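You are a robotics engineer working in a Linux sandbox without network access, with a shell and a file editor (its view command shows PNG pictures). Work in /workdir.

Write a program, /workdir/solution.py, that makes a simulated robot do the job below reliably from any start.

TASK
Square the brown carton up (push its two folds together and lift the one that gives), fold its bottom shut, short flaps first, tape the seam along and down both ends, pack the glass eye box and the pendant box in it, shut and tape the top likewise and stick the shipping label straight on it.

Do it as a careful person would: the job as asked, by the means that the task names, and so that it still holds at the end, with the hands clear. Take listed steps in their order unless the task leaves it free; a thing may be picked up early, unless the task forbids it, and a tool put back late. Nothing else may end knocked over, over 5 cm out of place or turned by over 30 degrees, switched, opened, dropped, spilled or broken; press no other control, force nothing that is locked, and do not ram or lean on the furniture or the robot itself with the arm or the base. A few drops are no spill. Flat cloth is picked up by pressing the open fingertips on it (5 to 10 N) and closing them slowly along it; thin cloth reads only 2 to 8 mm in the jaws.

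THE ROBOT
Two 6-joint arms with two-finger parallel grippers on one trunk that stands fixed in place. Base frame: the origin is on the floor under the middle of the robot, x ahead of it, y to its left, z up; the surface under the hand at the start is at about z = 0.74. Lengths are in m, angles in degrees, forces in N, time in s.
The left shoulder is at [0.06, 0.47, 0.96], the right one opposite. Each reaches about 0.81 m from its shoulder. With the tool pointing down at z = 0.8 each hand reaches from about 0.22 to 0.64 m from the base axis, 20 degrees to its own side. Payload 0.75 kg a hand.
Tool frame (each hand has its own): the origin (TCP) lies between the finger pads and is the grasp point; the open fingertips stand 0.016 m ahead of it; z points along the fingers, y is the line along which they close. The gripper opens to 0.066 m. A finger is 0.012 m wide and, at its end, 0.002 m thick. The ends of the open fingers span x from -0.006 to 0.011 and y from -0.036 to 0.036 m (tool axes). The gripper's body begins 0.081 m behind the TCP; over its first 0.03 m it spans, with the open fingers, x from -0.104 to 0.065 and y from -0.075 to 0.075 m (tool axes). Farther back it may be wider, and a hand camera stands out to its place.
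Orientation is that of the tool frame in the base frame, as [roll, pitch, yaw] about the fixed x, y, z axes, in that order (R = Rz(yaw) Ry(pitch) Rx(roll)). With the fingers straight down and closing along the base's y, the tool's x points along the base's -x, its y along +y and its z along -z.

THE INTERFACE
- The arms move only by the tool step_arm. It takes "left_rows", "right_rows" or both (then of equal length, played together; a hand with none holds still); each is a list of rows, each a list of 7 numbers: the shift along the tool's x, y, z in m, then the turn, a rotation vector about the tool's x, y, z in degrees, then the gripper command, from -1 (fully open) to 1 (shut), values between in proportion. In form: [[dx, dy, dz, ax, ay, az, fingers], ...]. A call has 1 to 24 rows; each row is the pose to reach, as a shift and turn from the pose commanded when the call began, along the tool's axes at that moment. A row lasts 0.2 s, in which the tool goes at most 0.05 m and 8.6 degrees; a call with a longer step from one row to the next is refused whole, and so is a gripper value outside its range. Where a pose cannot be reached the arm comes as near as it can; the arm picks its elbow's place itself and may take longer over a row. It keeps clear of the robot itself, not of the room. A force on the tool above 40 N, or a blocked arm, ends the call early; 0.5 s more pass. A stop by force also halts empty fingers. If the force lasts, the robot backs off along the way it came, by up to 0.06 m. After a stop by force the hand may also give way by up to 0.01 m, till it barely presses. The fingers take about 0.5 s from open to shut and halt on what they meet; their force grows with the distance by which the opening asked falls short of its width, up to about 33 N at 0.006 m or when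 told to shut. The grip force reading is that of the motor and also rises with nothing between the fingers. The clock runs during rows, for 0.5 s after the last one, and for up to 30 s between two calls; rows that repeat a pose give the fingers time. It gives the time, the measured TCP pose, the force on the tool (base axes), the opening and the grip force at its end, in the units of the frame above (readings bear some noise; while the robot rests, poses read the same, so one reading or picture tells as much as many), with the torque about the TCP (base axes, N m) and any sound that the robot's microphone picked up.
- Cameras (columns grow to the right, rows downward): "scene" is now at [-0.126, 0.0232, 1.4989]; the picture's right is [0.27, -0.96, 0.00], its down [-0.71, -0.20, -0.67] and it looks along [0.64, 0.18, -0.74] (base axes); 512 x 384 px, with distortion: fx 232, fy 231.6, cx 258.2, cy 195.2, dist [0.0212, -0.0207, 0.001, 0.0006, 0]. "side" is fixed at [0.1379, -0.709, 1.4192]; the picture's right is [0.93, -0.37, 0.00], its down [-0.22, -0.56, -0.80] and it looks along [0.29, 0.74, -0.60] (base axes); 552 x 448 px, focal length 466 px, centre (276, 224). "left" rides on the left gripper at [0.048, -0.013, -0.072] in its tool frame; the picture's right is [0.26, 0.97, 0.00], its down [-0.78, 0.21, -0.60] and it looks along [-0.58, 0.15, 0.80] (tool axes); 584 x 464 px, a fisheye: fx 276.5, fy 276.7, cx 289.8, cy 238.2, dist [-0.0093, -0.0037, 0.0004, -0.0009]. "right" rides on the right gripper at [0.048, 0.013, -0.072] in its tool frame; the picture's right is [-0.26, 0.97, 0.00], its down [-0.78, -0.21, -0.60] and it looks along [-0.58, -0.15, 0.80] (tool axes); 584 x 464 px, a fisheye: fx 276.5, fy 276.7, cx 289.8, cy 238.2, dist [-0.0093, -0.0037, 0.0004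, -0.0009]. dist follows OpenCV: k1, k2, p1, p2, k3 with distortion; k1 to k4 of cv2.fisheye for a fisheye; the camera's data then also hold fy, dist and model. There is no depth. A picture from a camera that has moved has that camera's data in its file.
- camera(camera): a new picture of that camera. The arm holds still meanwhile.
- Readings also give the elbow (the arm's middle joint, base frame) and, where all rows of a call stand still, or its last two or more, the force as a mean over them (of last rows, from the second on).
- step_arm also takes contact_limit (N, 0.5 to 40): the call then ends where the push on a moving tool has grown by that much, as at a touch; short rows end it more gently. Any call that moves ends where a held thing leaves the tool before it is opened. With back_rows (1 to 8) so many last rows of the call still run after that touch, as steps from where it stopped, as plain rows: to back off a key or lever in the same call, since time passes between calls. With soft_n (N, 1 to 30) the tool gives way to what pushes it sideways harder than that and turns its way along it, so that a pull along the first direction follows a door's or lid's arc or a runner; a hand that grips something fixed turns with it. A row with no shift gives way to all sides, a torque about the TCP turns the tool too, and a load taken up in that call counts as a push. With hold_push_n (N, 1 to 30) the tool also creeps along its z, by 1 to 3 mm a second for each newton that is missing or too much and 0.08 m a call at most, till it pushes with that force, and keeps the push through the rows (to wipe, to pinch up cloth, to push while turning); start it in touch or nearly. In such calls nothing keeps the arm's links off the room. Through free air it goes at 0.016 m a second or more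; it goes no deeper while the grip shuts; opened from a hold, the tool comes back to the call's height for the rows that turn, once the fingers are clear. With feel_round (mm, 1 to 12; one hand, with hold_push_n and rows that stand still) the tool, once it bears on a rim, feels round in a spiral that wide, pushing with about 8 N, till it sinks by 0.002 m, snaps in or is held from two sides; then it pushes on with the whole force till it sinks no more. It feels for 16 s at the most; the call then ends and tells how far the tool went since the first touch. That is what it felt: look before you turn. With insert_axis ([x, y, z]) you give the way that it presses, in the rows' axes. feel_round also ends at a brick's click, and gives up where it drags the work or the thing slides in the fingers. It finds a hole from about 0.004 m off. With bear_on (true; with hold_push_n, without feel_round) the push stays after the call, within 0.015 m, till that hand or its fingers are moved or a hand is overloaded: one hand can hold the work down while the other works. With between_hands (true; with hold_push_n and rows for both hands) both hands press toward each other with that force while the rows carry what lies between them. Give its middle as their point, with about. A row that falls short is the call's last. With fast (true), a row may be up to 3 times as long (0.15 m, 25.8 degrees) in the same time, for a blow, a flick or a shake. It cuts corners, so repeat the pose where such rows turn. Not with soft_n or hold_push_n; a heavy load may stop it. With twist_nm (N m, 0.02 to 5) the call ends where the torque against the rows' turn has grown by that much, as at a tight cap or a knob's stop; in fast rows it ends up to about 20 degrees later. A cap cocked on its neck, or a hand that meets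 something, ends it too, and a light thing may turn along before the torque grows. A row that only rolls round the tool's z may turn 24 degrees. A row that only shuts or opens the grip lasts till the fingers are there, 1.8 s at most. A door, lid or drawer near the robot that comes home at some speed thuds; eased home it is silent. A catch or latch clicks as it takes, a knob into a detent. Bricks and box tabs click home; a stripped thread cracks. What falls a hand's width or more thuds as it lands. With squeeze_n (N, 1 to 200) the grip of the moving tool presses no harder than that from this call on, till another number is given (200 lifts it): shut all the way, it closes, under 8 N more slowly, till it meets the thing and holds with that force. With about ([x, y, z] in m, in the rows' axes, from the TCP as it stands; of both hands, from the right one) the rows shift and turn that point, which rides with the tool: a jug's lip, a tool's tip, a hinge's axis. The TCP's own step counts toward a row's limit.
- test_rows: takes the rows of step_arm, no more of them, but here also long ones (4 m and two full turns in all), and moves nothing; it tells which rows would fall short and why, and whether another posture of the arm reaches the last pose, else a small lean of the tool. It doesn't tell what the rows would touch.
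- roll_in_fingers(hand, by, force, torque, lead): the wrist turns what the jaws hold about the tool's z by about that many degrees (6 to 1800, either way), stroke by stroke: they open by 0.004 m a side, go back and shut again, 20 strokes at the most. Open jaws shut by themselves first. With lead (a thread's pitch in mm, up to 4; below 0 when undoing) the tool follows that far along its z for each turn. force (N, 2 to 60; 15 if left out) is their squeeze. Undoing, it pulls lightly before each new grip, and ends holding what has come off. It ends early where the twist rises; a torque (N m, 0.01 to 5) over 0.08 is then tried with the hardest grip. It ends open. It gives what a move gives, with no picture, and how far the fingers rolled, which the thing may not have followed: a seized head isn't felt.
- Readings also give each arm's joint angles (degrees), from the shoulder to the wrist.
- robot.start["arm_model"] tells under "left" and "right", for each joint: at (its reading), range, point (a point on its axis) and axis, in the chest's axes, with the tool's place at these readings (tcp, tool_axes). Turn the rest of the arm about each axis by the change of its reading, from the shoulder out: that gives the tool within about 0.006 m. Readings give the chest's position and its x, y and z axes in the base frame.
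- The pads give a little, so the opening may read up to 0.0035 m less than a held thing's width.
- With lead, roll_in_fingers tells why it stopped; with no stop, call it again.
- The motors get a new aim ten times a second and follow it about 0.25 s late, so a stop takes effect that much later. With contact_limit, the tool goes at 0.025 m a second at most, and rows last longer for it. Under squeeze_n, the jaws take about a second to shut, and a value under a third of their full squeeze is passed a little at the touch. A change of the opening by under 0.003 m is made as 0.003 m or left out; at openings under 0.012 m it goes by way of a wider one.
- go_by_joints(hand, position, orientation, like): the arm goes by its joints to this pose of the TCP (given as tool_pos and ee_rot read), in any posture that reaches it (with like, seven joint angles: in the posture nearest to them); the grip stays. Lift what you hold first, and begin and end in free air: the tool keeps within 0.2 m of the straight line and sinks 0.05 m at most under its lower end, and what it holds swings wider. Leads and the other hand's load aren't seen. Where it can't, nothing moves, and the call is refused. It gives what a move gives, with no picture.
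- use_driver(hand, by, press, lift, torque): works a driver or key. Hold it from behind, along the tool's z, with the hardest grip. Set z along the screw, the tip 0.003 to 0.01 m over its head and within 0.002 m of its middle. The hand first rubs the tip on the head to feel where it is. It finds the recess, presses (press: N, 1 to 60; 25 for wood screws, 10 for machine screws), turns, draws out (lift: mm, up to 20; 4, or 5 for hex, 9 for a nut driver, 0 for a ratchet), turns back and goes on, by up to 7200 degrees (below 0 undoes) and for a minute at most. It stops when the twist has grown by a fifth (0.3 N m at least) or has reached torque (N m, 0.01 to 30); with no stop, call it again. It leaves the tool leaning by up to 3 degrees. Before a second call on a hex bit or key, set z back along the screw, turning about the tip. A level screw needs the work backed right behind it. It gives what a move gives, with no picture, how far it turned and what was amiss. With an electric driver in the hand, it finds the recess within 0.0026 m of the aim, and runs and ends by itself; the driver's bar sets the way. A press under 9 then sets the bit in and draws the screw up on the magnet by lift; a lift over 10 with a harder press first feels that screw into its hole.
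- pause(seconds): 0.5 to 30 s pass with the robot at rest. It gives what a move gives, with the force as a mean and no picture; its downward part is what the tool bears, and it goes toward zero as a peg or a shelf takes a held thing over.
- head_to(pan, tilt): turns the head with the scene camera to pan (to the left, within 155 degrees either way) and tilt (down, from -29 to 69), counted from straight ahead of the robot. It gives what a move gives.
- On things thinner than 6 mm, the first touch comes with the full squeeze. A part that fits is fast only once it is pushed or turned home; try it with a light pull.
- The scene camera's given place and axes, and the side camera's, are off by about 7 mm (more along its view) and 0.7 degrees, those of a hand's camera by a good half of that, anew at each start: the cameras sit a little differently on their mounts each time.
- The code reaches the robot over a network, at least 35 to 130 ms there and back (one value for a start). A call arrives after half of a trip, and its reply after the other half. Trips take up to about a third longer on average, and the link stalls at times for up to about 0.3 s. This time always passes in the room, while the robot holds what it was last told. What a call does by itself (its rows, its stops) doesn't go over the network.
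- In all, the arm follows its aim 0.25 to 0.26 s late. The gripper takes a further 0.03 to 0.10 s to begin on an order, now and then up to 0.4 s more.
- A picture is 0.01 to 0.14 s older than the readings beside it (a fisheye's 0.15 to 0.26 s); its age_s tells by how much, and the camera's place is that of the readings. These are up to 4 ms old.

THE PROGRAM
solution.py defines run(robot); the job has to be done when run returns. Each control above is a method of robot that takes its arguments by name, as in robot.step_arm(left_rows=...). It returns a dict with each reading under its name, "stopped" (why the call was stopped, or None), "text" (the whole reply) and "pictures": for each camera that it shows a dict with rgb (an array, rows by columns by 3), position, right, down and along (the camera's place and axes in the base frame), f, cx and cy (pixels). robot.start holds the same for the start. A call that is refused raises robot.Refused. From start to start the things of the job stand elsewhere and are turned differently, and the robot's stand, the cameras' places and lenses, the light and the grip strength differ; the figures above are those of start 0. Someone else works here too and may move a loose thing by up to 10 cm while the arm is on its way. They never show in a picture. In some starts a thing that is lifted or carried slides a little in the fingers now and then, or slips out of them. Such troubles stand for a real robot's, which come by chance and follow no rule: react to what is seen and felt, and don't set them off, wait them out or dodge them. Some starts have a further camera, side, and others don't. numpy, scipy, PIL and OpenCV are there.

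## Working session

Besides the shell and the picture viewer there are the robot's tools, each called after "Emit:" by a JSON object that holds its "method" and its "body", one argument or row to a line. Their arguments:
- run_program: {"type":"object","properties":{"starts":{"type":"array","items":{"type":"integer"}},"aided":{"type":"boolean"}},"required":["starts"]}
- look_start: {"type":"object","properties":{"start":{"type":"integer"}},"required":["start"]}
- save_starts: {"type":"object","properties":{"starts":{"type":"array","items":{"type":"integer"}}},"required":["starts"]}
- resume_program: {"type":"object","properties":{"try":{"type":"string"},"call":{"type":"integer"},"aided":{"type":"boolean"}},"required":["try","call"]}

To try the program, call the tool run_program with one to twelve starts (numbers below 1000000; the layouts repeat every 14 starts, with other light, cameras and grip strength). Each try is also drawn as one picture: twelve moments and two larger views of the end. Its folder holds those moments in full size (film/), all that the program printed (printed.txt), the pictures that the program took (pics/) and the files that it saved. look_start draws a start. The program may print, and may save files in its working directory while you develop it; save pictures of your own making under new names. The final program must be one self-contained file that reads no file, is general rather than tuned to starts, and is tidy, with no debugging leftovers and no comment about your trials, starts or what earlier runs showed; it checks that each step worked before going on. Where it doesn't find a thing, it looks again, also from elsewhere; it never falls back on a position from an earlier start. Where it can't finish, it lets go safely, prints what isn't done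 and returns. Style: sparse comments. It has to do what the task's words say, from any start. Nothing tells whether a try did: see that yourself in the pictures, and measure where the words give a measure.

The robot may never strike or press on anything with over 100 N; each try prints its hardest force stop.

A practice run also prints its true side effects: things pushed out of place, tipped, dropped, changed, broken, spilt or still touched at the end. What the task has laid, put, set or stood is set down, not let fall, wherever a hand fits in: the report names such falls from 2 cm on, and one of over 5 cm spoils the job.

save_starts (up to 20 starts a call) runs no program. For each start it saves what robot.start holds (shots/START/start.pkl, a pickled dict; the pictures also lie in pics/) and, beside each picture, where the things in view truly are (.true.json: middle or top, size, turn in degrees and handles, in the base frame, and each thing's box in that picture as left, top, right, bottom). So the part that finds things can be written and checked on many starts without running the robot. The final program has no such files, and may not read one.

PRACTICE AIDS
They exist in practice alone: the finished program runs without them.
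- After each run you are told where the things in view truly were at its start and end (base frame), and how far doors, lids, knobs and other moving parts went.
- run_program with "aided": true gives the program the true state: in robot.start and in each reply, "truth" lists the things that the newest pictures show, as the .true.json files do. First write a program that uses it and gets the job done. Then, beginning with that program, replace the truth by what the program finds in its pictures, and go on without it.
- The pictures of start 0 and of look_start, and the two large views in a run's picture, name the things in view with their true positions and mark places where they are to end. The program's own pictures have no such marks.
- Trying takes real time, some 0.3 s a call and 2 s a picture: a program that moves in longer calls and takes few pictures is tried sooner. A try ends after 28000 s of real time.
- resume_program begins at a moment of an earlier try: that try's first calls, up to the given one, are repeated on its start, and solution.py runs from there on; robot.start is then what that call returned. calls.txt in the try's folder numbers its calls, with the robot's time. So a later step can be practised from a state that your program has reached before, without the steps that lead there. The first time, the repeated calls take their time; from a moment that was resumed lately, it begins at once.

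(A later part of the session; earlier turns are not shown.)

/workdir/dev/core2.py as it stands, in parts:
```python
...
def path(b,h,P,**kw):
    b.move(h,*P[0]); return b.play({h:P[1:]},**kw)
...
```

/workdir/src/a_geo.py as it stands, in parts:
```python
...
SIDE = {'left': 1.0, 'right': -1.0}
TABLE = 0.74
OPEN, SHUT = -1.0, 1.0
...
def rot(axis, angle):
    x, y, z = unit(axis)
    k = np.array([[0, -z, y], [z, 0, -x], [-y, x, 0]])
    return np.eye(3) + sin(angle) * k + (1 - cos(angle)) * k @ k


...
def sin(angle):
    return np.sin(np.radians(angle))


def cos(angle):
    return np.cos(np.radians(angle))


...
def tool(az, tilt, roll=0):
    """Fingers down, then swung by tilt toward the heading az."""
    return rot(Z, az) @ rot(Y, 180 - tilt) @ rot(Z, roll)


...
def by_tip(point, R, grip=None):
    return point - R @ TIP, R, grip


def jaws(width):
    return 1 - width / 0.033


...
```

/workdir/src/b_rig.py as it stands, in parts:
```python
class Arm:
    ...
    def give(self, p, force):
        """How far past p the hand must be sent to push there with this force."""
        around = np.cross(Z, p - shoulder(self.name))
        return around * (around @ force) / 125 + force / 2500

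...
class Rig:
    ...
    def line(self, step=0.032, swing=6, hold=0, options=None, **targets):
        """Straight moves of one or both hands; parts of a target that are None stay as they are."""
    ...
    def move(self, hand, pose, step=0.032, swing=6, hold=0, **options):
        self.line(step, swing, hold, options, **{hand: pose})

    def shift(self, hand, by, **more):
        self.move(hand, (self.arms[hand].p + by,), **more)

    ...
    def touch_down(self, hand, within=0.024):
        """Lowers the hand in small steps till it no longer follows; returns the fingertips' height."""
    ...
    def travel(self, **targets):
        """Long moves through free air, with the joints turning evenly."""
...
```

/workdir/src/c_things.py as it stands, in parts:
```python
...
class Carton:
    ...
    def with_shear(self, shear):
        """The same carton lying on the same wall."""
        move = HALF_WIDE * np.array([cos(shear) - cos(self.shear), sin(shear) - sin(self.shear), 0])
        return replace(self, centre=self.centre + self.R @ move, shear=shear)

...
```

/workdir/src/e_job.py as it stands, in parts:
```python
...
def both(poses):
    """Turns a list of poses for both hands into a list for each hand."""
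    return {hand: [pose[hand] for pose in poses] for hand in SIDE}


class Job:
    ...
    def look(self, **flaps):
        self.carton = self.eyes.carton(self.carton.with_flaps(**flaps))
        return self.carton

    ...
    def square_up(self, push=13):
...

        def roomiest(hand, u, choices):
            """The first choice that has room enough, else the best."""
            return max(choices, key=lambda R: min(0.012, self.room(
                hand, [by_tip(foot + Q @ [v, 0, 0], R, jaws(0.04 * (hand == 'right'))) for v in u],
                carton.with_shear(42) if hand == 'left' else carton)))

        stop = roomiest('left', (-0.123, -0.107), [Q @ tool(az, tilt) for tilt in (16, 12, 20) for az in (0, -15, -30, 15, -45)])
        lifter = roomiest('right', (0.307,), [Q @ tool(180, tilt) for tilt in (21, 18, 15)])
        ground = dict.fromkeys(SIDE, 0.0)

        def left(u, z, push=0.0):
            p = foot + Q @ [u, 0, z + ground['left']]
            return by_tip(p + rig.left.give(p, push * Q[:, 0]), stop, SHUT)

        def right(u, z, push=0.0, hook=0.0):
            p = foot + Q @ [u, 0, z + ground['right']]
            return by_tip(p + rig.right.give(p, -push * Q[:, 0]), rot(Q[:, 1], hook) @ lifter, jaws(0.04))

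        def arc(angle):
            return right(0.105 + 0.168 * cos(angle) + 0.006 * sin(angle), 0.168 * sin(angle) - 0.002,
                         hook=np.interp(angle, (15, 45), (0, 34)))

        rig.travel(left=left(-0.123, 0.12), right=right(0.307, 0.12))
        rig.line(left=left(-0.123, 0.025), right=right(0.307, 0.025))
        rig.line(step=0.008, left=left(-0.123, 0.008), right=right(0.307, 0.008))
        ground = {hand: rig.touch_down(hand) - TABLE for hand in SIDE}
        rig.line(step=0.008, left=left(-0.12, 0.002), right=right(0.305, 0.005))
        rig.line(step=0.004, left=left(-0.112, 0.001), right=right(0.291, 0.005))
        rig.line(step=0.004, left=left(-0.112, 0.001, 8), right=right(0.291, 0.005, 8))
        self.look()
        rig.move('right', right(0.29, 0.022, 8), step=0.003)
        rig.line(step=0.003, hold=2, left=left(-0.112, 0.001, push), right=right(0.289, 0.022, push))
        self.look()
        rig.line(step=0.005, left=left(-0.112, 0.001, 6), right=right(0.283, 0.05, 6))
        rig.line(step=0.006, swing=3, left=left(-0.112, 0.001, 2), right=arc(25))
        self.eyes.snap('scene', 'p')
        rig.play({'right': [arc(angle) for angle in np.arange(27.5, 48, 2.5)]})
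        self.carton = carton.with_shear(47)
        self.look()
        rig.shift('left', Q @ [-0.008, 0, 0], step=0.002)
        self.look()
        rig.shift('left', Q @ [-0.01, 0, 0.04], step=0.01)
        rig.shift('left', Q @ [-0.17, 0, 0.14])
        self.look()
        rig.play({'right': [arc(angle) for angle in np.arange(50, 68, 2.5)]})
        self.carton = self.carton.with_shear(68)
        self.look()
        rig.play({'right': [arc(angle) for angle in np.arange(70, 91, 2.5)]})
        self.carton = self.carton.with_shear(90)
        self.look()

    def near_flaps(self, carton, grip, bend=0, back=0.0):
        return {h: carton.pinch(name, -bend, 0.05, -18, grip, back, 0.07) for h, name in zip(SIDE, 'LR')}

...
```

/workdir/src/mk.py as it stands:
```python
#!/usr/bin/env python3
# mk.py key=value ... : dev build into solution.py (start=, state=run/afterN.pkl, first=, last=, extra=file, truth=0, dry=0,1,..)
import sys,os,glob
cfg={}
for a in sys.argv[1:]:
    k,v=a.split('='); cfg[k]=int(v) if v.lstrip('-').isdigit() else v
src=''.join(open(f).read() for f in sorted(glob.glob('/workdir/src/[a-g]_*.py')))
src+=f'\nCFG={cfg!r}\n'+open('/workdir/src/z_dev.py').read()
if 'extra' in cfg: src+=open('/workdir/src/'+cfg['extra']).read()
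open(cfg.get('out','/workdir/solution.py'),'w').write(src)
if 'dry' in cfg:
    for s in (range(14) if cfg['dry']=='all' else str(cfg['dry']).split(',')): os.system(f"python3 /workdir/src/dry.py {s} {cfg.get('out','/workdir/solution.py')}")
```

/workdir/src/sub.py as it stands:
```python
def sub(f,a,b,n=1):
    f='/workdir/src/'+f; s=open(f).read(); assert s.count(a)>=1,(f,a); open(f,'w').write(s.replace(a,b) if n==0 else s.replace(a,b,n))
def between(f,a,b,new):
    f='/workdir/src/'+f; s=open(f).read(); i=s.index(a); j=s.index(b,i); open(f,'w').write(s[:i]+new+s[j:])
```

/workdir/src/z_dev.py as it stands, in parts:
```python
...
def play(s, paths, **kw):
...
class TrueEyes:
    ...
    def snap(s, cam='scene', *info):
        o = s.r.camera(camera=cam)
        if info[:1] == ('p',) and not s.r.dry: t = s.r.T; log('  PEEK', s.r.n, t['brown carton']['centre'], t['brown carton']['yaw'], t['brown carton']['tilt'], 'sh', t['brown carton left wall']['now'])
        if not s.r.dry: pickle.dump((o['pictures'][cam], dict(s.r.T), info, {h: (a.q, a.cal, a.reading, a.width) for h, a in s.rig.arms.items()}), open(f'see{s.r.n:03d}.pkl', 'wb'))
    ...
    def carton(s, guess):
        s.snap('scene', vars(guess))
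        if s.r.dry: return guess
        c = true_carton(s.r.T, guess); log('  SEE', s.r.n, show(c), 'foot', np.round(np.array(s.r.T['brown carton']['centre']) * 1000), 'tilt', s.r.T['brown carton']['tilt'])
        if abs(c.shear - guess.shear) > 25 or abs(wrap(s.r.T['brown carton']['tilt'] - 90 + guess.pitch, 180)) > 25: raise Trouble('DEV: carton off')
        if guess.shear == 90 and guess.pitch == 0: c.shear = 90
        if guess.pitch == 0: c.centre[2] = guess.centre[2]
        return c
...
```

Emit:
{"method": "resume_program", "body": {
  "try": "054_start0",
  "call": 4,
  "aided": true
}}

```text
start 0: the program ran to its end; ended at 34 s after 26 calls; force stops 0; side effects: none; picture: runs/058_start0/film.png
truly, at the start (base frame, m): brown carton middle [0.412, -0.028, 0.742], turned -90.0 degrees; glass eye box middle [0.297, 0.156, 0.765], turned -52.0 degrees; brown carton inside top [0.375, -0.028, 0.836], turned -90.0 degrees; pendant box middle [0.402, 0.206, 0.76], turned 94.0 degrees; shipping label middle [0.51, 0.18, 0.815], turned -90.0 degrees; brown carton left bottom flap middle [0.326, -0.015, 0.749], turned to 0.0 degrees (shut 90.0, open 0.0); brown carton front bottom flap middle [0.322, -0.028, 0.742], turned to 0.0 degrees (shut 90.0, open 0.0); brown carton left wall middle [0.412, -0.015, 0.749], turned to 2.0 degrees (shut 90.0, open 0.0); brown carton back bottom flap middle [0.322, -0.212, 0.752], turned to 0.0 degrees (shut 90.0, open 0.0); brown carton back wall middle [0.412, -0.212, 0.752], turned to 178.0 degrees (shut 90.0, open 0.0); brown carton right bottom flap middle [0.326, -0.225, 0.745], turned to -0.0 degrees (shut 90.0, open 0.0); brown carton left top flap middle [0.498, -0.015, 0.749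], turned to 0.0 degrees (shut 90.0, open 0.0); brown carton front top flap middle [0.502, -0.028, 0.742], turned to 0.0 degrees (shut 90.0, open 0.0); brown carton right wall middle [0.412, -0.225, 0.745], turned to 2.0 degrees (shut 90.0, open 0.0); brown carton back top flap middle [0.502, -0.212, 0.752], turned to 0.0 degrees (shut 90.0, open 0.0); brown carton right top flap middle [0.498, -0.225, 0.745], turned to -0.0 degrees (shut 90.0, open 0.0)
truly, at the end (base frame, m): brown carton middle [0.419, 0.004, 0.742], turned -85.0 degrees; glass eye box middle [0.297, 0.159, 0.765], turned -52.0 degrees; brown carton inside top [0.382, 0.0, 0.836], turned -85.0 degrees; pendant box middle [0.402, 0.206, 0.76], turned 94.0 degrees; shipping label middle [0.51, 0.18, 0.815], turned -90.0 degrees; brown carton back wall middle [0.435, -0.18, 0.756], turned to 176.8 degrees (shut 90.0, open 0.0); brown carton right wall middle [0.437, -0.193, 0.747], turned to 3.2 degrees (shut 90.0, open 0.0); brown carton right bottom flap middle [0.351, -0.201, 0.747], turned to 0.0 degrees (shut 90.0, open 0.0); brown carton back bottom flap middle [0.346, -0.188, 0.756], turned to 0.1 degrees (shut 90.0, open 0.0); brown carton right top flap middle [0.522, -0.185, 0.747], turned to 0.0 degrees (shut 90.0, open 0.0); brown carton back top flap middle [0.525, -0.172, 0.756], turned to 0.2 degrees (shut 90.0, open 0.0); red tape gun middle [0.474, -0.426, 0.769], turned 10.0 degrees; label feeder middle [0.536, 0.18, 0.777], turned -90.0 degrees; brown carton front bottom flap middle [0.329, -0.004, 0.742], turned to 0.0 degrees (shut 90.0, open 0.0); brown carton left wall middle [0.418, 0.016, 0.751], turned to 3.2 degrees (shut 90.0, open 0.0); brown carton left bottom flap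 middle [0.332, 0.009, 0.751], turned to 0.3 degrees (shut 90.0, open 0.0)
truly, parts that move: brown carton left bottom flap turns from 90 (shut) to 0 (open) degrees: 0 at the start, 0 to 0.3 on the way, 0.3 at the end; brown carton front bottom flap turns from 90 (shut) to 0 (open) degrees: 0 at the start, 0 to 0.1 on the way, 0 at the end; brown carton left wall turns from 90 (shut) to 0 (open) degrees: 2 at the start, 2 to 42.7 on the way, 3.2 at the end; brown carton back bottom flap turns from 90 (shut) to 0 (open) degrees: 0 at the start, 0 to 0.1 on the way, 0.1 at the end; brown carton back wall turns from 90 (shut) to 0 (open) degrees: 178 at the start, 137.3 to 178 on the way, 176.8 at the end; brown carton right bottom flap turns from 90 (shut) to 0 (open) degrees: -0 at the start, -0 to -0 on the way, 0 at the end; brown carton left top flap turns from 90 (shut) to 0 (open) degrees: 0 at the start, 0 to 0.3 on the way, 0.3 at the end; brown carton front top flap turns from 90 (shut) to 0 (open) degrees: 0 at the start, 0 to 0 on the way, 0 at the end
```

```bash
cd /workdir; W=125 ./lg
```

```text
/workdir/runs/058_start0/
STEP 1 square_up
  SEE 17 (412,-117,747) az-90.5 sh2.0 L0 R-0 F0 K0 foot [413. -24. 742.] tilt 0
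19 22s l(394,67,757) e17,18,-1 r2 F-3,12,4 w0.0 r(402,-301,783) e9,-18,1 r1 F-1,-9,-1 w40.0  
  SEE 20 (410,-116,755) az-90.8 sh7.0 L0 R-0 F0 K0 foot [412. -24. 742.] tilt 0
21 24s l(402,77,757) e6,9,-1 r1 F2,2,0 w0.0 r(405,-305,811) e5,-11,-1 r1 F0,-3,-4 w40.0  
22 26s l(406,82,757) e7,11,-1 r1 F2,3,-1 w0.0 r(408,-293,829) e6,-14,-3 r1 F3,-6,-2 w40.0  
  PEEK 23 [0.415, -0.016, 0.751] -91.0 5 sh 10.6
24 28s r(408,-261,879) e8,-10,1 r1 F0,-6,0 w40.0  
  SEE 25 (414,-85,806) az-90.8 sh42.5 L0 R-0 F0 K0 foot [415. -17. 742.] tilt 0
26 30s l(406,90,757) e6,5,-1 r1 F6,-2,-2 w0.0  
  SEE 27 (414,-84,806) az-90.5 sh42.7 L0 R-0 F0 K0 foot [414. -15. 742.] tilt 0
28 32s l(406,100,797) e0,2,-3 r0 F3,-4,-2 w0.0  
29 34s l(406,270,937) e0,1,-4 r0 F4,-2,0 w0.0  
  SEE 30 (428,-88,749) az-84.8 sh3.2 L0 R0 F0 K0 foot [419.   4. 742.] tilt 0
ERROR Trouble('DEV: carton off') square_up:556 look:478 carton:986
```

```bash
cd /workdir/src; cat > /tmp/ed.py <<'EOF'
import sys; sys.path.insert(0,'/workdir/src')
from sub import *
between('e_job.py','''        rig.line(step=0.008, left=left(-0.12, 0.002), right=right(0.305''','''        rig.line(step=0.005, left=left(-0.112, 0.001, 6)''','''        rig.line(step=0.008, left=left(-0.12, 0.002), right=right(0.305, -0.001))
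        rig.line(step=0.004, left=left(-0.112, 0.001), right=right(0.291, -0.001))
        rig.line(step=0.004, left=left(-0.112, 0.001, 8), right=right(0.291, -0.001, 8))
        self.eyes.snap('scene', 'p')
        rig.move('right', right(0.29, 0.016, 8), step=0.003)
        self.eyes.snap('scene', 'p')
        rig.line(step=0.003, hold=2, left=left(-0.112, 0.001, push), right=right(0.289, 0.016, push))
        self.eyes.snap('scene', 'p')
        rig.line(step=0.003, hold=2, left=left(-0.112, 0.001, push + 4), right=right(0.289, 0.016, push + 4))
        self.eyes.snap('scene', 'p')
''')
EOF
python3 /tmp/ed.py; python3 mk.py start=0 state=054_start0/after0.pkl last=6 quiet=14 2>&1 | cut -c1-220
```

```text
(no output)
```

Emit:
{"method": "resume_program", "body": {
  "try": "054_start0",
  "call": 4,
  "aided": true
}}

```text
start 0: the program ran to its end; ended at 31 s after 24 calls; force stops 0; side effects: carton left is still touched; carton right is still touched; picture: runs/059_start0/film.png
truly, at the start (base frame, m): brown carton middle [0.412, -0.028, 0.742], turned -90.0 degrees; glass eye box middle [0.297, 0.156, 0.765], turned -52.0 degrees; brown carton inside top [0.375, -0.028, 0.836], turned -90.0 degrees; pendant box middle [0.402, 0.206, 0.76], turned 94.0 degrees; shipping label middle [0.51, 0.18, 0.815], turned -90.0 degrees; brown carton left bottom flap middle [0.326, -0.015, 0.749], turned to 0.0 degrees (shut 90.0, open 0.0); brown carton front bottom flap middle [0.322, -0.028, 0.742], turned to 0.0 degrees (shut 90.0, open 0.0); brown carton left wall middle [0.412, -0.015, 0.749], turned to 2.0 degrees (shut 90.0, open 0.0); brown carton back bottom flap middle [0.322, -0.212, 0.752], turned to 0.0 degrees (shut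 90.0, open 0.0); brown carton back wall middle [0.412, -0.212, 0.752], turned to 178.0 degrees (shut 90.0, open 0.0); brown carton right bottom flap middle [0.326, -0.225, 0.745], turned to -0.0 degrees (shut 90.0, open 0.0); brown carton left top flap middle [0.498, -0.015, 0.749], turned to 0.0 degrees (shut 90.0, open 0.0); brown carton front top flap middle [0.502, -0.028, 0.742], turned to 0.0 degrees (shut 90.0, open 0.0); brown carton right wall middle [0.412, -0.225, 0.745], turned to 2.0 degrees (shut 90.0, open 0.0); brown carton back top flap middle [0.502, -0.212, 0.752], turned to 0.0 degrees (shut 90.0, open 0.0); brown carton right top flap middle [0.498, -0.225, 0.745], turned to -0.0 degrees (shut 90.0, open 0.0)
truly, at the end (base frame, m): brown carton middle [0.428, -0.003, 0.775], turned -90.0 degrees; glass eye box middle [0.297, 0.157, 0.765], turned -51.0 degrees; brown carton inside top [0.391, 0.027, 0.864], turned -90.0 degrees; pendant box middle [0.402, 0.206, 0.76], turned 94.0 degrees; shipping label middle [0.51, 0.18, 0.815], turned -90.0 degrees; brown carton left wall middle [0.428, 0.011, 0.778], turned to 2.1 degrees (shut 90.0, open 0.0); brown carton right wall middle [0.427, -0.19, 0.84], turned to 2.1 degrees (shut 90.0, open 0.0); brown carton back wall middle [0.427, -0.175, 0.843], turned to 177.9 degrees (shut 90.0, open 0.0); brown carton left bottom flap middle [0.342, 0.012, 0.778], turned to 0.0 degrees (shut 90.0, open 0.0); brown carton left top flap middle [0.514, 0.01, 0.778], turned to -0.0 degrees (shut 90.0, open 0.0); brown carton front bottom flap middle [0.338, -0.003, 0.775], turned to 0.0 degrees (shut 90.0, open 0.0); brown carton right bottom flap middle [0.34, -0.189, 0.84], turned to -0.0 degrees (shut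 90.0, open 0.0); brown carton right top flap middle [0.513, -0.19, 0.84], turned to -0.0 degrees (shut 90.0, open 0.0); label feeder middle [0.536, 0.18, 0.777], turned -90.0 degrees; brown carton front top flap middle [0.518, -0.004, 0.775], turned to 0.3 degrees (shut 90.0, open 0.0); brown carton back bottom flap middle [0.337, -0.175, 0.843], turned to 0.0 degrees (shut 90.0, open 0.0)
truly, parts that move: brown carton left bottom flap turns from 90 (shut) to 0 (open) degrees: 0 at the start, 0 to 0 on the way, 0 at the end; brown carton front bottom flap turns from 90 (shut) to 0 (open) degrees: 0 at the start, 0 to 0 on the way, 0 at the end; brown carton left wall turns from 90 (shut) to 0 (open) degrees: 2 at the start, 2 to 2.1 on the way, 2.1 at the end; brown carton back bottom flap turns from 90 (shut) to 0 (open) degrees: 0 at the start, 0 to 0 on the way, 0 at the end; brown carton back wall turns from 90 (shut) to 0 (open) degrees: 178 at the start, 177.9 to 178 on the way, 177.9 at the end; brown carton right bottom flap turns from 90 (shut) to 0 (open) degrees: -0 at the start, -0 to -0 on the way, -0 at the end; brown carton left top flap turns from 90 (shut) to 0 (open) degrees: 0 at the start, 0 to 0 on the way, -0 at the end; brown carton front top flap turns from 90 (shut) to 0 (open) degrees: 0 at the start, 0 to 0.4 on the way, 0.3 at the end
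```

```bash
cd /workdir; W=125 ./lg
```

```text
/workdir/runs/059_start0/
STEP 1 square_up
14 16s l(408,93,758) e2,-1,4 r0 F-1,1,-2 w0.0 r(408,-335,760) e0,-1,1 r0 F-2,-2,0 w40.0  
15 17s l(408,85,757) e1,0,-1 r0 F-4,3,0 w0.0 r(408,-321,760) e2,-1,1 r0 F-3,-1,4 w40.0  
16 19s l(399,74,757) e9,9,-1 r1 F-3,8,2 w0.0 r(405,-310,760) e6,-13,1 r1 F-6,-9,9 w40.5  
  PEEK 17 [0.412, -0.026, 0.742] -90.0 0 sh 2.0
18 21s r(405,-309,777) e6,-12,0 r1 F1,-6,-2 w40.0  
  PEEK 19 [0.414, -0.026, 0.746] -90.0 2 sh 2.0
20 22s l(394,67,757) e15,17,-1 r2 F-2,12,5 w0.0 r(402,-301,777) e9,-19,0 r1 F-1,-11,-1 w40.0  
  PEEK 21 [0.418, -0.025, 0.746] -91.0 2 sh 2.0
22 24s l(390,62,757) e21,23,-1 r3 F-3,15,6 w0.0 r(401,-295,777) e12,-24,0 r2 F-1,-12,-1 w40.2  
  PEEK 23 [0.42, -0.024, 0.746] -91.0 2 sh 2.0
24 26s l(402,77,757) e6,9,-1 r1 F5,-1,1 w0.0 r(405,-305,811) e4,-11,-1 r1 F0,-5,-4 w40.0  
25 28s l(406,82,757) e7,10,-1 r1 F2,3,0 w0.0 r(408,-293,829) e6,-15,-3 r1 F4,-8,-1 w40.0  
  PEEK 26 [0.421, -0.016, 0.76] -91.0 10 sh 2.0
27 30s r(408,-261,879) e14,-26,0 r3 F0,-12,1 w40.0  
  SEE 28 (427,-90,809) az-90.6 sh2.1 L0 R-0 F0 K0 foot [428.  -3. 775.] tilt 18
ERROR Trouble('DEV: carton off') square_up:554 look:478 carton:989
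```

```bash
cd /workdir/src; cat > /tmp/ed.py <<'EOF'
import sys; sys.path.insert(0,'/workdir/src')
from sub import *
sub('e_job.py','for tilt in (21, 18, 15)]','for tilt in (6,)]')
sub('e_job.py','hook=np.interp(angle, (15, 45), (0, 34))','hook=np.interp(angle, (5, 45), (0, 49))')
sub('e_job.py','''right=right(0.283, 0.05, 6))''','''right=right(0.283, 0.04, 6, 12))''')
sub('e_job.py','''        rig.line(step=0.003, hold=2, left=left(-0.112, 0.001, push + 4), right=right(0.289, 0.016, push + 4))
        self.eyes.snap('scene', 'p')
''','')
sub('e_job.py','right(0.291, -0.001','right(0.296, -0.001',0)
sub('e_job.py','right(0.29, 0.016','right(0.295, 0.016')
sub('e_job.py','right(0.289, 0.016','right(0.294, 0.016')
sub('e_job.py','right(0.305, -0.001','right(0.307, -0.001')
sub('e_job.py','right(0.307, 0.','right(0.31, 0.',0)
EOF
python3 /tmp/ed.py; python3 mk.py start=0 state=054_start0/after0.pkl last=6 quiet=14 2>&1 | cut -c1-220
```

```text
(no output)
```

Emit:
{"method": "resume_program", "body": {
  "try": "054_start0",
  "call": 4,
  "aided": true
}}

```text
start 0: the program ran to its end; ended at 37 s after 30 calls; force stops 0; side effects: carton right is still touched; picture: runs/060_start0/film.png
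truly, at the start (base frame, m): brown carton middle [0.412, -0.028, 0.742], turned -90.0 degrees; glass eye box middle [0.297, 0.156, 0.765], turned -52.0 degrees; brown carton inside top [0.375, -0.028, 0.836], turned -90.0 degrees; pendant box middle [0.402, 0.206, 0.76], turned 94.0 degrees; shipping label middle [0.51, 0.18, 0.815], turned -90.0 degrees; brown carton left bottom flap middle [0.326, -0.015, 0.749], turned to 0.0 degrees (shut 90.0, open 0.0); brown carton front bottom flap middle [0.322, -0.028, 0.742], turned to 0.0 degrees (shut 90.0, open 0.0); brown carton left wall middle [0.412, -0.015, 0.749], turned to 2.0 degrees (shut 90.0, open 0.0); brown carton back bottom flap middle [0.322, -0.212, 0.752], turned to 0.0 degrees (shut 90.0, open 0.0); brown carton back wall middle [0.412, -0.212, 0.752], turned to 178.0 degrees (shut 90.0, open 0.0); brown carton right bottom flap middle [0.326, -0.225, 0.745], turned to -0.0 degrees (shut 90.0, open 0.0); brown carton left top flap middle [0.498, -0.015, 0.749], turned to 0.0 degrees (shut 90.0, open 0.0); brown carton front top flap middle [0.502, -0.028, 0.742], turned to 0.0 degrees (shut 90.0, open 0.0); brown carton right wall middle [0.412, -0.225, 0.745], turned to 2.0 degrees (shut 90.0, open 0.0); brown carton back top flap middle [0.502, -0.212, 0.752], turned to 0.0 degrees (shut 90.0, open 0.0); brown carton right top flap middle [0.498, -0.225, 0.745], turned to -0.0 degrees (shut 90.0, open 0.0)
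truly, at the end (base frame, m): brown carton middle [0.409, 0.016, 0.754], turned -90.0 degrees; glass eye box middle [0.293, 0.18, 0.765], turned -48.0 degrees; brown carton inside top [0.372, 0.027, 0.848], turned -90.0 degrees; pendant box middle [0.402, 0.206, 0.76], turned 94.0 degrees; shipping label middle [0.51, 0.18, 0.815], turned -90.0 degrees; brown carton right wall middle [0.408, -0.15, 0.837], turned to 42.7 degrees (shut 90.0, open 0.0); brown carton back wall middle [0.408, -0.104, 0.898], turned to 137.3 degrees (shut 90.0, open 0.0); brown carton right top flap middle [0.494, -0.151, 0.838], turned to -0.0 degrees (shut 90.0, open 0.0); brown carton right bottom flap middle [0.322, -0.149, 0.837], turned to -0.0 degrees (shut 90.0, open 0.0); brown carton back top flap middle [0.498, -0.105, 0.899], turned to 0.0 degrees (shut 90.0, open 0.0); brown carton back bottom flap middle [0.318, -0.104, 0.898], turned to 0.0 degrees (shut 90.0, open 0.0); label feeder middle [0.536, 0.18, 0.777], turned -90.0 degrees; brown carton left wall middle [0.409, 0.061, 0.815], turned to 42.7 degrees (shut 90.0, open 0.0); red tape gun middle [0.474, -0.426, 0.769], turned 10.0 degrees; brown carton left bottom flap middle [0.323, 0.061, 0.815], turned to 0.7 degrees (shut 90.0, open 0.0); brown carton left top flap middle [0.496, 0.06, 0.815], turned to 0.9 degrees (shut 90.0, open 0.0)
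truly, parts that move: brown carton left bottom flap turns from 90 (shut) to 0 (open) degrees: 0 at the start, 0 to 0.7 on the way, 0.7 at the end; brown carton front bottom flap turns from 90 (shut) to 0 (open) degrees: 0 at the start, 0 to 0.1 on the way, 0.1 at the end; brown carton left wall turns from 90 (shut) to 0 (open) degrees: 2 at the start, 2 to 44.4 on the way, 42.7 at the end; brown carton back bottom flap turns from 90 (shut) to 0 (open) degrees: 0 at the start, 0 to 0 on the way, 0 at the end; brown carton back wall turns from 90 (shut) to 0 (open) degrees: 178 at the start, 135.6 to 178 on the way, 137.3 at the end; brown carton right bottom flap turns from 90 (shut) to 0 (open) degrees: -0 at the start, -0 to -0 on the way, -0 at the end; brown carton left top flap turns from 90 (shut) to 0 (open) degrees: 0 at the start, 0 to 0.9 on the way, 0.9 at the end; brown carton front top flap turns from 90 (shut) to 0 (open) degrees: 0 at the start, 0 to 0.3 on the way, 0.3 at the end
```

```bash
cd /workdir; W=125 ./lg
```

```text
/workdir/runs/060_start0/
STEP 1 square_up
14 16s r(408,-337,755) e0,-2,5 r0 F-5,-2,18 w38.9  
15 16s l(408,93,758) e1,1,2 r0 F-1,0,-2 w0.0 r(408,-334,759) e0,2,2 r0 F-1,0,0 w40.0  
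16 18s l(408,85,757) e0,1,1 r0 F-3,3,1 w0.0 r(408,-323,759) e3,-2,1 r0 F-4,-4,4 w40.2  
17 19s l(399,74,757) e7,7,0 r1 F-3,8,4 w0.0 r(405,-312,759) e6,-11,1 r1 F-3,-6,4 w40.2  
  PEEK 18 [0.412, -0.027, 0.742] -90.0 0 sh 2.0
19 21s r(405,-311,776) e5,-11,-1 r1 F-2,-6,-4 w40.0  
  PEEK 20 [0.412, -0.027, 0.746] -90.0 2 sh 2.0
21 23s l(394,67,757) e14,14,0 r2 F-6,13,9 w0.0 r(403,-303,776) e7,-19,-1 r1 F-2,-10,-2 w40.0  
  PEEK 22 [0.412, -0.027, 0.742] -90.0 0 sh 6.7
23 24s l(402,77,757) e6,7,0 r1 F1,2,2 w0.0 r(405,-305,800) e3,-12,-2 r1 F3,-6,-3 w40.0  
24 26s l(406,82,757) e6,8,-1 r1 F3,0,0 w0.0 r(408,-294,828) e4,-14,-3 r1 F3,-8,-1 w40.2  
  PEEK 25 [0.415, -0.018, 0.753] -90.0 6 sh 10.7
26 29s r(408,-263,877) e3,-5,-1 r1 F-1,-3,-2 w40.0  
  SEE 27 (414,-86,809) az-90.5 sh44.4 L0 R-0 F0 K0 foot [414. -20. 742.] tilt 0
28 30s l(406,90,757) e4,2,-1 r1 F5,-4,-2 w0.0  
  SEE 29 (413,-84,810) az-90.0 sh44.2 L0 R-0 F0 K0 foot [413. -18. 743.] tilt 0
30 32s l(406,100,797) e-1,1,-3 r1 F3,-4,-3 w0.0  
31 34s l(406,270,937) e-1,-2,-1 r1 F3,-2,-1 w0.0  
  SEE 32 (412,-78,810) az-89.7 sh34.5 L0 R-0 F0 K0 foot [411.  -6. 750.] tilt 4
33 36s r(408,-215,908) e3,-4,0 r1 F-1,-3,-2 w40.0  
  SEE 34 (408,-44,826) az-90.3 sh42.7 L1 R-0 F0 K0 foot [409.  16. 754.] tilt 7
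ERROR Trouble('DEV: carton off') square_up:560 look:478 carton:987
```

```bash
cd /workdir/src
cat > /tmp/ed.py <<'EOF'
import sys; sys.path.insert(0,'/workdir/src')
from sub import *
between('e_job.py','''        def roomiest(hand''','''    def near_flaps''','''        ground = dict.fromkeys(SIDE, 0.0)

        def left(u, z, push=0.0, lean=6):
            p = foot + Q @ [u, 0, z + ground['left']]
            return by_tip(p + rig.left.give(p, push * Q[:, 0]), Q @ rot(Y, -lean) @ tool(90, 8), SHUT)

        def right(u, z, push=0.0, tilt=6):
            p = foot + Q @ [u, 0, z + ground['right']]
            return by_tip(p + rig.right.give(p, -push * Q[:, 0]), Q @ tool(180, tilt), jaws(0.04))

        def opened(angle):
            """Both hands on the folds, the carton moving to the right so that the left hand can lean out of its way."""
            along, force = np.interp(angle, (20, 60), (0, 0.09)), np.interp(angle, (10, 35, 60), (11, 5, 1.5))
            lean, rise = np.interp(angle, (35, 80), (6, 40)), np.interp(angle, (30, 70), (0.001, 0.008))
            below = np.interp(angle, (10, 50), (0.008, 0.03))
            return dict(left=left(along - 0.112, rise, force, lean),
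                        right=right(along + 0.108 + 0.1876 * cos(angle) + 0.004 * sin(angle) + 0.27 * (below - 0.008), 0.1876 * sin(angle) - below, force))

        rig.travel(left=left(-0.123, 0.12), right=right(0.31, 0.12))
        rig.line(left=left(-0.123, 0.025), right=right(0.31, 0.025))
        rig.line(step=0.008, left=left(-0.123, 0.008), right=right(0.31, 0.008))
        ground = {hand: rig.touch_down(hand) - TABLE for hand in SIDE}
        rig.line(step=0.008, left=left(-0.12, 0.002), right=right(0.307, -0.001))
        rig.line(step=0.004, left=left(-0.112, 0.001), right=right(0.296, -0.001))
        rig.line(step=0.004, left=left(-0.112, 0.001, 8), right=right(0.296, -0.001, 8))
        rig.move('right', right(0.295, 0.016, 8), step=0.003)
        rig.line(step=0.003, hold=2, left=left(-0.112, 0.001, push), right=right(0.294, 0.016, push))
        self.eyes.snap('scene', 'p')
        for a, b in ((8, 22), (22, 44), (44, 64), (64, 85)):
            rig.play(both([opened(angle) for angle in np.arange(a, b, 1.5)]))
            self.eyes.snap('scene', 'p')
        rig.shift('left', Q @ [-0.012, 0, 0.004], step=0.002)
        self.eyes.snap('scene', 'p')
        rig.shift('left', Q @ [-0.05, 0, 0.12])
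        self.carton = replace(carton, centre=carton.centre + 0.09 * Q[:, 0]).with_shear(85)
        self.look()

''')
EOF
python3 /tmp/ed.py; python3 mk.py start=0 state=054_start0/after0.pkl last=6 quiet=14 dry=0 cc=1 2>&1 | cut -c1-220
```

```text
[0] calls 101 t 156 
  1:square_up: L table=-15@20, R table=-10@10, L glass eye box=7@12, L pendant box=8@24 
  2:set_creases: L body-carton=-1@28 
  4:fold_short_flaps: R body-carton=-2@74, L body-carton=-2@71, hands=12@74 
  5:fold_long_flaps: R body-carton=-0@82, L body-carton=0@89 
  6:to_tape_spot: hands=5@97
```

Emit:
{"method": "resume_program", "body": {
  "try": "054_start0",
  "call": 4,
  "aided": true
}}

```text
start 0: the program ran to its end; ended at 36 s after 23 calls; force stops 1, the hardest at 40 N; side effects: carton right is still touched; carton left is still touched; picture: runs/061_start0/film.png
truly, at the start (base frame, m): brown carton middle [0.412, -0.028, 0.742], turned -90.0 degrees; glass eye box middle [0.297, 0.156, 0.765], turned -52.0 degrees; brown carton inside top [0.375, -0.028, 0.836], turned -90.0 degrees; pendant box middle [0.402, 0.206, 0.76], turned 94.0 degrees; shipping label middle [0.51, 0.18, 0.815], turned -90.0 degrees; brown carton left bottom flap middle [0.326, -0.015, 0.749], turned to 0.0 degrees (shut 90.0, open 0.0); brown carton front bottom flap middle [0.322, -0.028, 0.742], turned to 0.0 degrees (shut 90.0, open 0.0); brown carton left wall middle [0.412, -0.015, 0.749], turned to 2.0 degrees (shut 90.0, open 0.0); brown carton back bottom flap middle [0.322, -0.212, 0.752], turned to 0.0 degrees (shut 90.0, open 0.0); brown carton back wall middle [0.412, -0.212, 0.752], turned to 178.0 degrees (shut 90.0, open 0.0); brown carton right bottom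 flap middle [0.326, -0.225, 0.745], turned to -0.0 degrees (shut 90.0, open 0.0); brown carton left top flap middle [0.498, -0.015, 0.749], turned to 0.0 degrees (shut 90.0, open 0.0); brown carton front top flap middle [0.502, -0.028, 0.742], turned to 0.0 degrees (shut 90.0, open 0.0); brown carton right wall middle [0.412, -0.225, 0.745], turned to 2.0 degrees (shut 90.0, open 0.0); brown carton back top flap middle [0.502, -0.212, 0.752], turned to 0.0 degrees (shut 90.0, open 0.0); brown carton right top flap middle [0.498, -0.225, 0.745], turned to -0.0 degrees (shut 90.0, open 0.0)
truly, at the end (base frame, m): brown carton middle [0.424, -0.098, 0.745], turned -92.0 degrees; glass eye box middle [0.297, 0.156, 0.765], turned -52.0 degrees; brown carton inside top [0.389, -0.095, 0.84], turned -92.0 degrees; pendant box middle [0.402, 0.206, 0.76], turned 94.0 degrees; shipping label middle [0.51, 0.18, 0.815], turned -90.0 degrees; brown carton left wall middle [0.428, -0.027, 0.831], turned to 66.2 degrees (shut 90.0, open 0.0); brown carton right wall middle [0.422, -0.24, 0.834], turned to 66.2 degrees (shut 90.0, open 0.0); brown carton back wall middle [0.425, -0.169, 0.92], turned to 113.8 degrees (shut 90.0, open 0.0); brown carton left bottom flap middle [0.342, -0.024, 0.832], turned to 0.0 degrees (shut 90.0, open 0.0); brown carton right bottom flap middle [0.336, -0.238, 0.835], turned to -0.1 degrees (shut 90.0, open 0.0); brown carton left top flap middle [0.514, -0.029, 0.83], turned to 0.0 degrees (shut 90.0, open 0.0); brown carton right top flap middle [0.508, -0.242, 0.832], turned to -0.1 degrees (shut 90.0, open 0.0); brown carton front bottom flap middle [0.334, -0.095, 0.747], turned to 0.1 degrees (shut 90.0, open 0.0); brown carton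 back bottom flap middle [0.335, -0.166, 0.921], turned to 0.0 degrees (shut 90.0, open 0.0); brown carton back top flap middle [0.515, -0.171, 0.918], turned to 0.0 degrees (shut 90.0, open 0.0); brown carton front top flap middle [0.514, -0.1, 0.744], turned to 0.6 degrees (shut 90.0, open 0.0)
truly, parts that move: brown carton left bottom flap turns from 90 (shut) to 0 (open) degrees: 0 at the start, 0 to 0 on the way, 0 at the end; brown carton front bottom flap turns from 90 (shut) to 0 (open) degrees: 0 at the start, 0 to 0.1 on the way, 0.1 at the end; brown carton left wall turns from 90 (shut) to 0 (open) degrees: 2 at the start, 2 to 66.7 on the way, 66.2 at the end; brown carton back bottom flap turns from 90 (shut) to 0 (open) degrees: 0 at the start, 0 to 0 on the way, 0 at the end; brown carton back wall turns from 90 (shut) to 0 (open) degrees: 178 at the start, 113.3 to 178 on the way, 113.8 at the end; brown carton right bottom flap turns from 90 (shut) to 0 (open) degrees: -0 at the start, -0.1 to -0 on the way, -0.1 at the end; brown carton left top flap turns from 90 (shut) to 0 (open) degrees: 0 at the start, 0 to 0 on the way, 0 at the end; brown carton front top flap turns from 90 (shut) to 0 (open) degrees: 0 at the start, 0 to 0.6 on the way, 0.6 at the end
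```

```bash
cd /workdir; W=125 ./lg
```

```text
/workdir/runs/061_start0/
STEP 1 square_up
14 15s r(408,-337,755) e-1,-1,5 r0 F-8,-4,17 w38.9  
15 16s l(408,94,757) e0,0,2 r0 F0,0,-2 w0.0 r(408,-334,759) e0,2,2 r0 F-2,0,0 w40.0  
16 17s l(408,86,756) e1,1,2 r0 F-3,3,1 w0.0 r(408,-323,759) e3,-1,1 r0 F-4,-3,3 w40.0  
17 19s l(400,75,756) e6,5,1 r1 F-4,8,4 w0.0 r(405,-312,759) e7,-10,1 r1 F0,-6,4 w40.2  
18 21s r(405,-311,776) e5,-11,-1 r1 F-1,-5,-4 w40.0  
19 22s l(394,68,756) e12,12,1 r1 F-5,13,10 w0.0 r(403,-303,776) e8,-18,0 r1 F-1,-10,0 w40.0  
  PEEK 20 [0.413, -0.027, 0.746] -90.0 2 sh 2.0
21 25s l(399,71,756) e7,10,1 r1 F-5,10,6 w0.0 r(404,-305,814) e5,-12,-1 r1 F0,-4,-3 w40.0  
  PEEK 22 [0.413, -0.026, 0.756] -90.0 8 sh 2.1
23 29s l(404,30,758) e14,17,-2 r2 F2,5,2 w0.0 r(407,-326,862) e6,-15,2 r2 F-1,-6,-1 w40.2  
  PEEK 24 [0.422, -0.059, 0.769] -92.0 15 sh 2.2
25 32s l(406,-1,760) e23,28,-6 r3 F2,12,4 w0.0 r(407,-316,898) e12,-35,2 r3 F-1,-16,3 w40.0  
  PEEK 26 [0.432, -0.079, 0.779] -93.0 21 sh 2.5
27 36s l(419,17,754) e0,0,0 r0 F0,0,-2 w0.0 r(417,-284,919) e0,0,0 r0 F1,-1,0 w40.0  stopped in row 13 (right hand): the forc
ERROR Trouble('stopped in row 13 (right hand): the force on the tool passed its limit at 40 N (the readings are from after th
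```

```bash
cd /workdir/src; cat > /tmp/ed.py <<'EOF'
import sys; sys.path.insert(0,'/workdir/src')
from sub import *
sub('e_job.py','push=13','push=17')
sub('e_job.py','-0.112','-0.109',0)
sub('e_job.py','along - 0.112','along - 0.109')
EOF
python3 /tmp/ed.py; python3 mk.py start=0 state=054_start0/after0.pkl last=6 quiet=19 2>&1 | cut -c1-220
```

```text
(no output)
```

Emit:
{"method": "resume_program", "body": {
  "try": "054_start0",
  "call": 4,
  "aided": true
}}

```text
start 0: the program ran to its end; ended at 41 s after 28 calls; force stops 0; side effects: carton back is still touched; carton left is still touched; picture: runs/062_start0/film.png
truly, at the start (base frame, m): brown carton middle [0.412, -0.028, 0.742], turned -90.0 degrees; glass eye box middle [0.297, 0.156, 0.765], turned -52.0 degrees; brown carton inside top [0.375, -0.028, 0.836], turned -90.0 degrees; pendant box middle [0.402, 0.206, 0.76], turned 94.0 degrees; shipping label middle [0.51, 0.18, 0.815], turned -90.0 degrees; brown carton left bottom flap middle [0.326, -0.015, 0.749], turned to 0.0 degrees (shut 90.0, open 0.0); brown carton front bottom flap middle [0.322, -0.028, 0.742], turned to 0.0 degrees (shut 90.0, open 0.0); brown carton left wall middle [0.412, -0.015, 0.749], turned to 2.0 degrees (shut 90.0, open 0.0); brown carton back bottom flap middle [0.322, -0.212, 0.752], turned to 0.0 degrees (shut 90.0, open 0.0); brown carton back wall middle [0.412, -0.212, 0.752], turned to 178.0 degrees (shut 90.0, open 0.0); brown carton right bottom flap middle [0.326, -0.225, 0.745], turned to -0.0 degrees (shut 90.0, open 0.0); brown carton left top flap middle [0.498, -0.015, 0.749], turned to 0.0 degrees (shut 90.0, open 0.0); brown carton front top flap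 middle [0.502, -0.028, 0.742], turned to 0.0 degrees (shut 90.0, open 0.0); brown carton right wall middle [0.412, -0.225, 0.745], turned to 2.0 degrees (shut 90.0, open 0.0); brown carton back top flap middle [0.502, -0.212, 0.752], turned to 0.0 degrees (shut 90.0, open 0.0); brown carton right top flap middle [0.498, -0.225, 0.745], turned to -0.0 degrees (shut 90.0, open 0.0)
truly, at the end (base frame, m): brown carton middle [0.411, -0.041, 0.813], turned -93.0 degrees; glass eye box middle [0.297, 0.156, 0.765], turned -52.0 degrees; brown carton inside top [0.38, -0.084, 0.899], turned -93.0 degrees; pendant box middle [0.402, 0.206, 0.76], turned 94.0 degrees; shipping label middle [0.51, 0.18, 0.815], turned -90.0 degrees; brown carton left wall middle [0.42, -0.005, 0.936], turned to 78.8 degrees (shut 90.0, open 0.0); brown carton right wall middle [0.411, -0.194, 0.838], turned to 78.8 degrees (shut 90.0, open 0.0); brown carton back wall middle [0.42, -0.158, 0.961], turned to 101.2 degrees (shut 90.0, open 0.0); brown carton left bottom flap middle [0.334, -0.004, 0.942], turned to 0.0 degrees (shut 90.0, open 0.0); brown carton left top flap middle [0.506, -0.006, 0.931], turned to -0.0 degrees (shut 90.0, open 0.0); brown carton right bottom flap middle [0.325, -0.193, 0.844], turned to -0.0 degrees (shut 90.0, open 0.0); brown carton right top flap middle [0.497, -0.195, 0.832], turned to -0.0 degrees (shut 90.0, open 0.0); brown carton back bottom flap middle [0.33, -0.156, 0.967], turned to 0.0 degrees (shut 90.0, open 0.0); brown carton back top flap middle [0.51, -0.159, 0.955], turned to -0.0 degrees (shut 90.0, open 0.0); brown carton front bottom flap middle [0.322, -0.04, 0.819], turned to 0.3 degrees (shut 90.0, open 0.0); brown carton front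 top flap middle [0.501, -0.042, 0.807], turned to 0.3 degrees (shut 90.0, open 0.0)
truly, parts that move: brown carton left bottom flap turns from 90 (shut) to 0 (open) degrees: 0 at the start, 0 to 0 on the way, 0 at the end; brown carton front bottom flap turns from 90 (shut) to 0 (open) degrees: 0 at the start, 0 to 0.3 on the way, 0.3 at the end; brown carton left wall turns from 90 (shut) to 0 (open) degrees: 2 at the start, 2 to 78.8 on the way, 78.8 at the end; brown carton back bottom flap turns from 90 (shut) to 0 (open) degrees: 0 at the start, 0 to 0 on the way, 0 at the end; brown carton back wall turns from 90 (shut) to 0 (open) degrees: 178 at the start, 101.2 to 178 on the way, 101.2 at the end; brown carton right bottom flap turns from 90 (shut) to 0 (open) degrees: -0 at the start, -0 to -0 on the way, -0 at the end; brown carton left top flap turns from 90 (shut) to 0 (open) degrees: 0 at the start, 0 to 0 on the way, -0 at the end; brown carton front top flap turns from 90 (shut) to 0 (open) degrees: 0 at the start, 0 to 0.3 on the way, 0.3 at the end
```

```bash
cd /workdir; W=125 ./lg
```

```text
/workdir/runs/062_start0/
STEP 1 square_up
19 23s l(390,59,756) e18,19,1 r2 F-5,16,10 w0.0 r(401,-298,776) e10,-25,0 r1 F-3,-14,0 w40.0  
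  PEEK 20 [0.413, -0.028, 0.746] -90.0 2 sh 2.0
21 26s l(399,68,756) e8,11,1 r1 F-6,12,7 w0.0 r(404,-305,814) e5,-14,-1 r1 F0,-6,-3 w40.0  
  PEEK 22 [0.412, -0.027, 0.756] -91.0 8 sh 2.1
23 29s l(403,27,758) e16,19,-2 r2 F2,6,1 w0.0 r(407,-326,862) e6,-16,1 r2 F0,-9,-1 w40.2  
  PEEK 24 [0.422, -0.059, 0.769] -92.0 15 sh 2.3
25 33s l(406,-4,760) e25,30,-6 r3 F1,13,3 w0.0 r(407,-316,898) e11,-37,2 r3 F0,-16,3 w40.0  
  PEEK 26 [0.433, -0.08, 0.779] -92.0 21 sh 2.5
27 37s l(406,-1,760) e14,17,-6 r2 F2,4,-3 w0.0 r(407,-254,916) e10,-12,12 r2 F-5,-8,17 w40.2  
  PEEK 28 [0.424, -0.1, 0.743] -91.0 1 sh 74.0
29 39s l(406,11,764) e4,6,-7 r1 F4,-3,-5 w0.0  
  PEEK 30 [0.419, -0.098, 0.745] -89.0 1 sh 74.6
31 40s l(406,61,884) e1,2,-7 r0 F4,-2,-3 w0.0  
  SEE 32 (416,-100,888) az-92.7 sh78.8 L0 R-0 F0 K0 foot [411. -41. 813.] tilt 28
ERROR Trouble('DEV: carton off') square_up:548 look:478 carton:972
```

```bash
cd /workdir/src; cat > /tmp/ed.py <<'EOF'
import sys; sys.path.insert(0,'/workdir/src')
from sub import *
sub('e_job.py','push=17','push=15')
sub('e_job.py','-0.109','-0.114',0)
sub('e_job.py','push=0.0, lean=6','push=0.0, tilt=8')
sub('e_job.py','Q @ rot(Y, -lean) @ tool(90, 8), SHUT','Q @ tool(0, tilt), SHUT')
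between('e_job.py','''            lean, rise =''','''                        right=right(along''','''            tilt, rise = np.interp(angle, (30, 85), (8, 58)), np.interp(angle, (45, 70), (0.001, 0.035))
            below = np.interp(angle, (10, 50), (0.008, 0.03))
            return dict(left=left(along - 0.114 + rise * cos(angle) / sin(angle), rise, force, tilt),
''')
sub('e_job.py','''        rig.shift('left', Q @ [-0.05, 0, 0.12])''','''        rig.shift('left', Q @ [-0.03, 0, 0.06])
        rig.shift('left', Q @ [-0.06, 0, 0.08])''')
sub('e_job.py','left(-0.123','left(-0.125',0)
sub('e_job.py','left(-0.12,','left(-0.122,',0)
EOF
python3 /tmp/ed.py; python3 mk.py start=0 state=054_start0/after0.pkl last=6 quiet=19 dry=0 cc=1 2>&1 | cut -c1-220
```

```text
[0] calls 102 t 160 
  1:square_up: L table=-15@18, L feeder=-5@10, R table=-10@10, L body-carton=3@22 
  2:set_creases: L body-carton=2@29 
  4:fold_short_flaps: R body-carton=-2@75, L body-carton=-2@72, hands=12@75 
  5:fold_long_flaps: R body-carton=-0@83, L body-carton=0@90 
  6:to_tape_spot: hands=5@98
```

Emit:
{"method": "resume_program", "body": {
  "try": "054_start0",
  "call": 4,
  "aided": true
}}

```text
start 0: the program ran to its end; ended at 41 s after 29 calls; force stops 0; side effects: none; picture: runs/063_start0/film.png
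truly, at the start (base frame, m): brown carton middle [0.412, -0.028, 0.742], turned -90.0 degrees; glass eye box middle [0.297, 0.156, 0.765], turned -52.0 degrees; brown carton inside top [0.375, -0.028, 0.836], turned -90.0 degrees; pendant box middle [0.402, 0.206, 0.76], turned 94.0 degrees; shipping label middle [0.51, 0.18, 0.815], turned -90.0 degrees; brown carton left bottom flap middle [0.326, -0.015, 0.749], turned to 0.0 degrees (shut 90.0, open 0.0); brown carton front bottom flap middle [0.322, -0.028, 0.742], turned to 0.0 degrees (shut 90.0, open 0.0); brown carton left wall middle [0.412, -0.015, 0.749], turned to 2.0 degrees (shut 90.0, open 0.0); brown carton back bottom flap middle [0.322, -0.212, 0.752], turned to 0.0 degrees (shut 90.0, open 0.0); brown carton back wall middle [0.412, -0.212, 0.752], turned to 178.0 degrees (shut 90.0, open 0.0); brown carton right bottom flap middle [0.326, -0.225, 0.745], turned to -0.0 degrees (shut 90.0, open 0.0); brown carton left top flap middle [0.498, -0.015, 0.749], turned to 0.0 degrees (shut 90.0, open 0.0); brown carton front top flap middle [0.502, -0.028, 0.742], turned to 0.0 degrees (shut 90.0, open 0.0); brown carton right wall middle [0.412, -0.225, 0.745], turned to 2.0 degrees (shut 90.0, open 0.0); brown carton back top flap middle [0.502, -0.212, 0.752], turned to 0.0 degrees (shut 90.0, open 0.0); brown carton right top flap middle [0.498, -0.225, 0.745], turned to -0.0 degrees (shut 90.0, open 0.0)
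truly, at the end (base frame, m): brown carton middle [0.417, -0.025, 0.742], turned -90.0 degrees; glass eye box middle [0.297, 0.156, 0.765], turned -52.0 degrees; brown carton inside top [0.379, -0.025, 0.836], turned -90.0 degrees; pendant box middle [0.402, 0.206, 0.76], turned 94.0 degrees; shipping label middle [0.51, 0.18, 0.815], turned -90.0 degrees; brown carton back wall middle [0.417, -0.204, 0.794], turned to 164.9 degrees (shut 90.0, open 0.0); brown carton right wall middle [0.417, -0.22, 0.766], turned to 15.1 degrees (shut 90.0, open 0.0); brown carton back bottom flap middle [0.326, -0.204, 0.794], turned to 0.3 degrees (shut 90.0, open 0.0); brown carton back top flap middle [0.507, -0.204, 0.794], turned to 0.2 degrees (shut 90.0, open 0.0); brown carton right bottom flap middle [0.33, -0.22, 0.766], turned to -0.0 degrees (shut 90.0, open 0.0); brown carton right top flap middle [0.503, -0.22, 0.766], turned to -0.0 degrees (shut 90.0, open 0.0); brown carton left wall middle [0.417, -0.009, 0.77], turned to 15.1 degrees (shut 90.0, open 0.0); brown carton left bottom flap middle [0.33, -0.009, 0.77], turned to 0.1 degrees (shut 90.0, open 0.0); label feeder middle [0.536, 0.18, 0.777], turned -90.0 degrees; brown carton left top flap middle [0.503, -0.009, 0.77], turned to 0.0 degrees (shut 90.0, open 0.0); red tape gun middle [0.474, -0.426, 0.769], turned 10.0 degrees
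truly, parts that move: brown carton left bottom flap turns from 90 (shut) to 0 (open) degrees: 0 at the start, 0 to 0.1 on the way, 0.1 at the end; brown carton front bottom flap turns from 90 (shut) to 0 (open) degrees: 0 at the start, 0 to 0.1 on the way, 0 at the end; brown carton left wall turns from 90 (shut) to 0 (open) degrees: 2 at the start, 2 to 89 on the way, 15.1 at the end; brown carton back bottom flap turns from 90 (shut) to 0 (open) degrees: 0 at the start, 0 to 0.3 on the way, 0.3 at the end; brown carton back wall turns from 90 (shut) to 0 (open) degrees: 178 at the start, 91 to 178 on the way, 164.9 at the end; brown carton right bottom flap turns from 90 (shut) to 0 (open) degrees: -0 at the start, -0 to -0 on the way, -0 at the end; brown carton left top flap turns from 90 (shut) to 0 (open) degrees: 0 at the start, 0 to 0 on the way, 0 at the end; brown carton front top flap turns from 90 (shut) to 0 (open) degrees: 0 at the start, 0 to 0.3 on the way, 0.3 at the end
```

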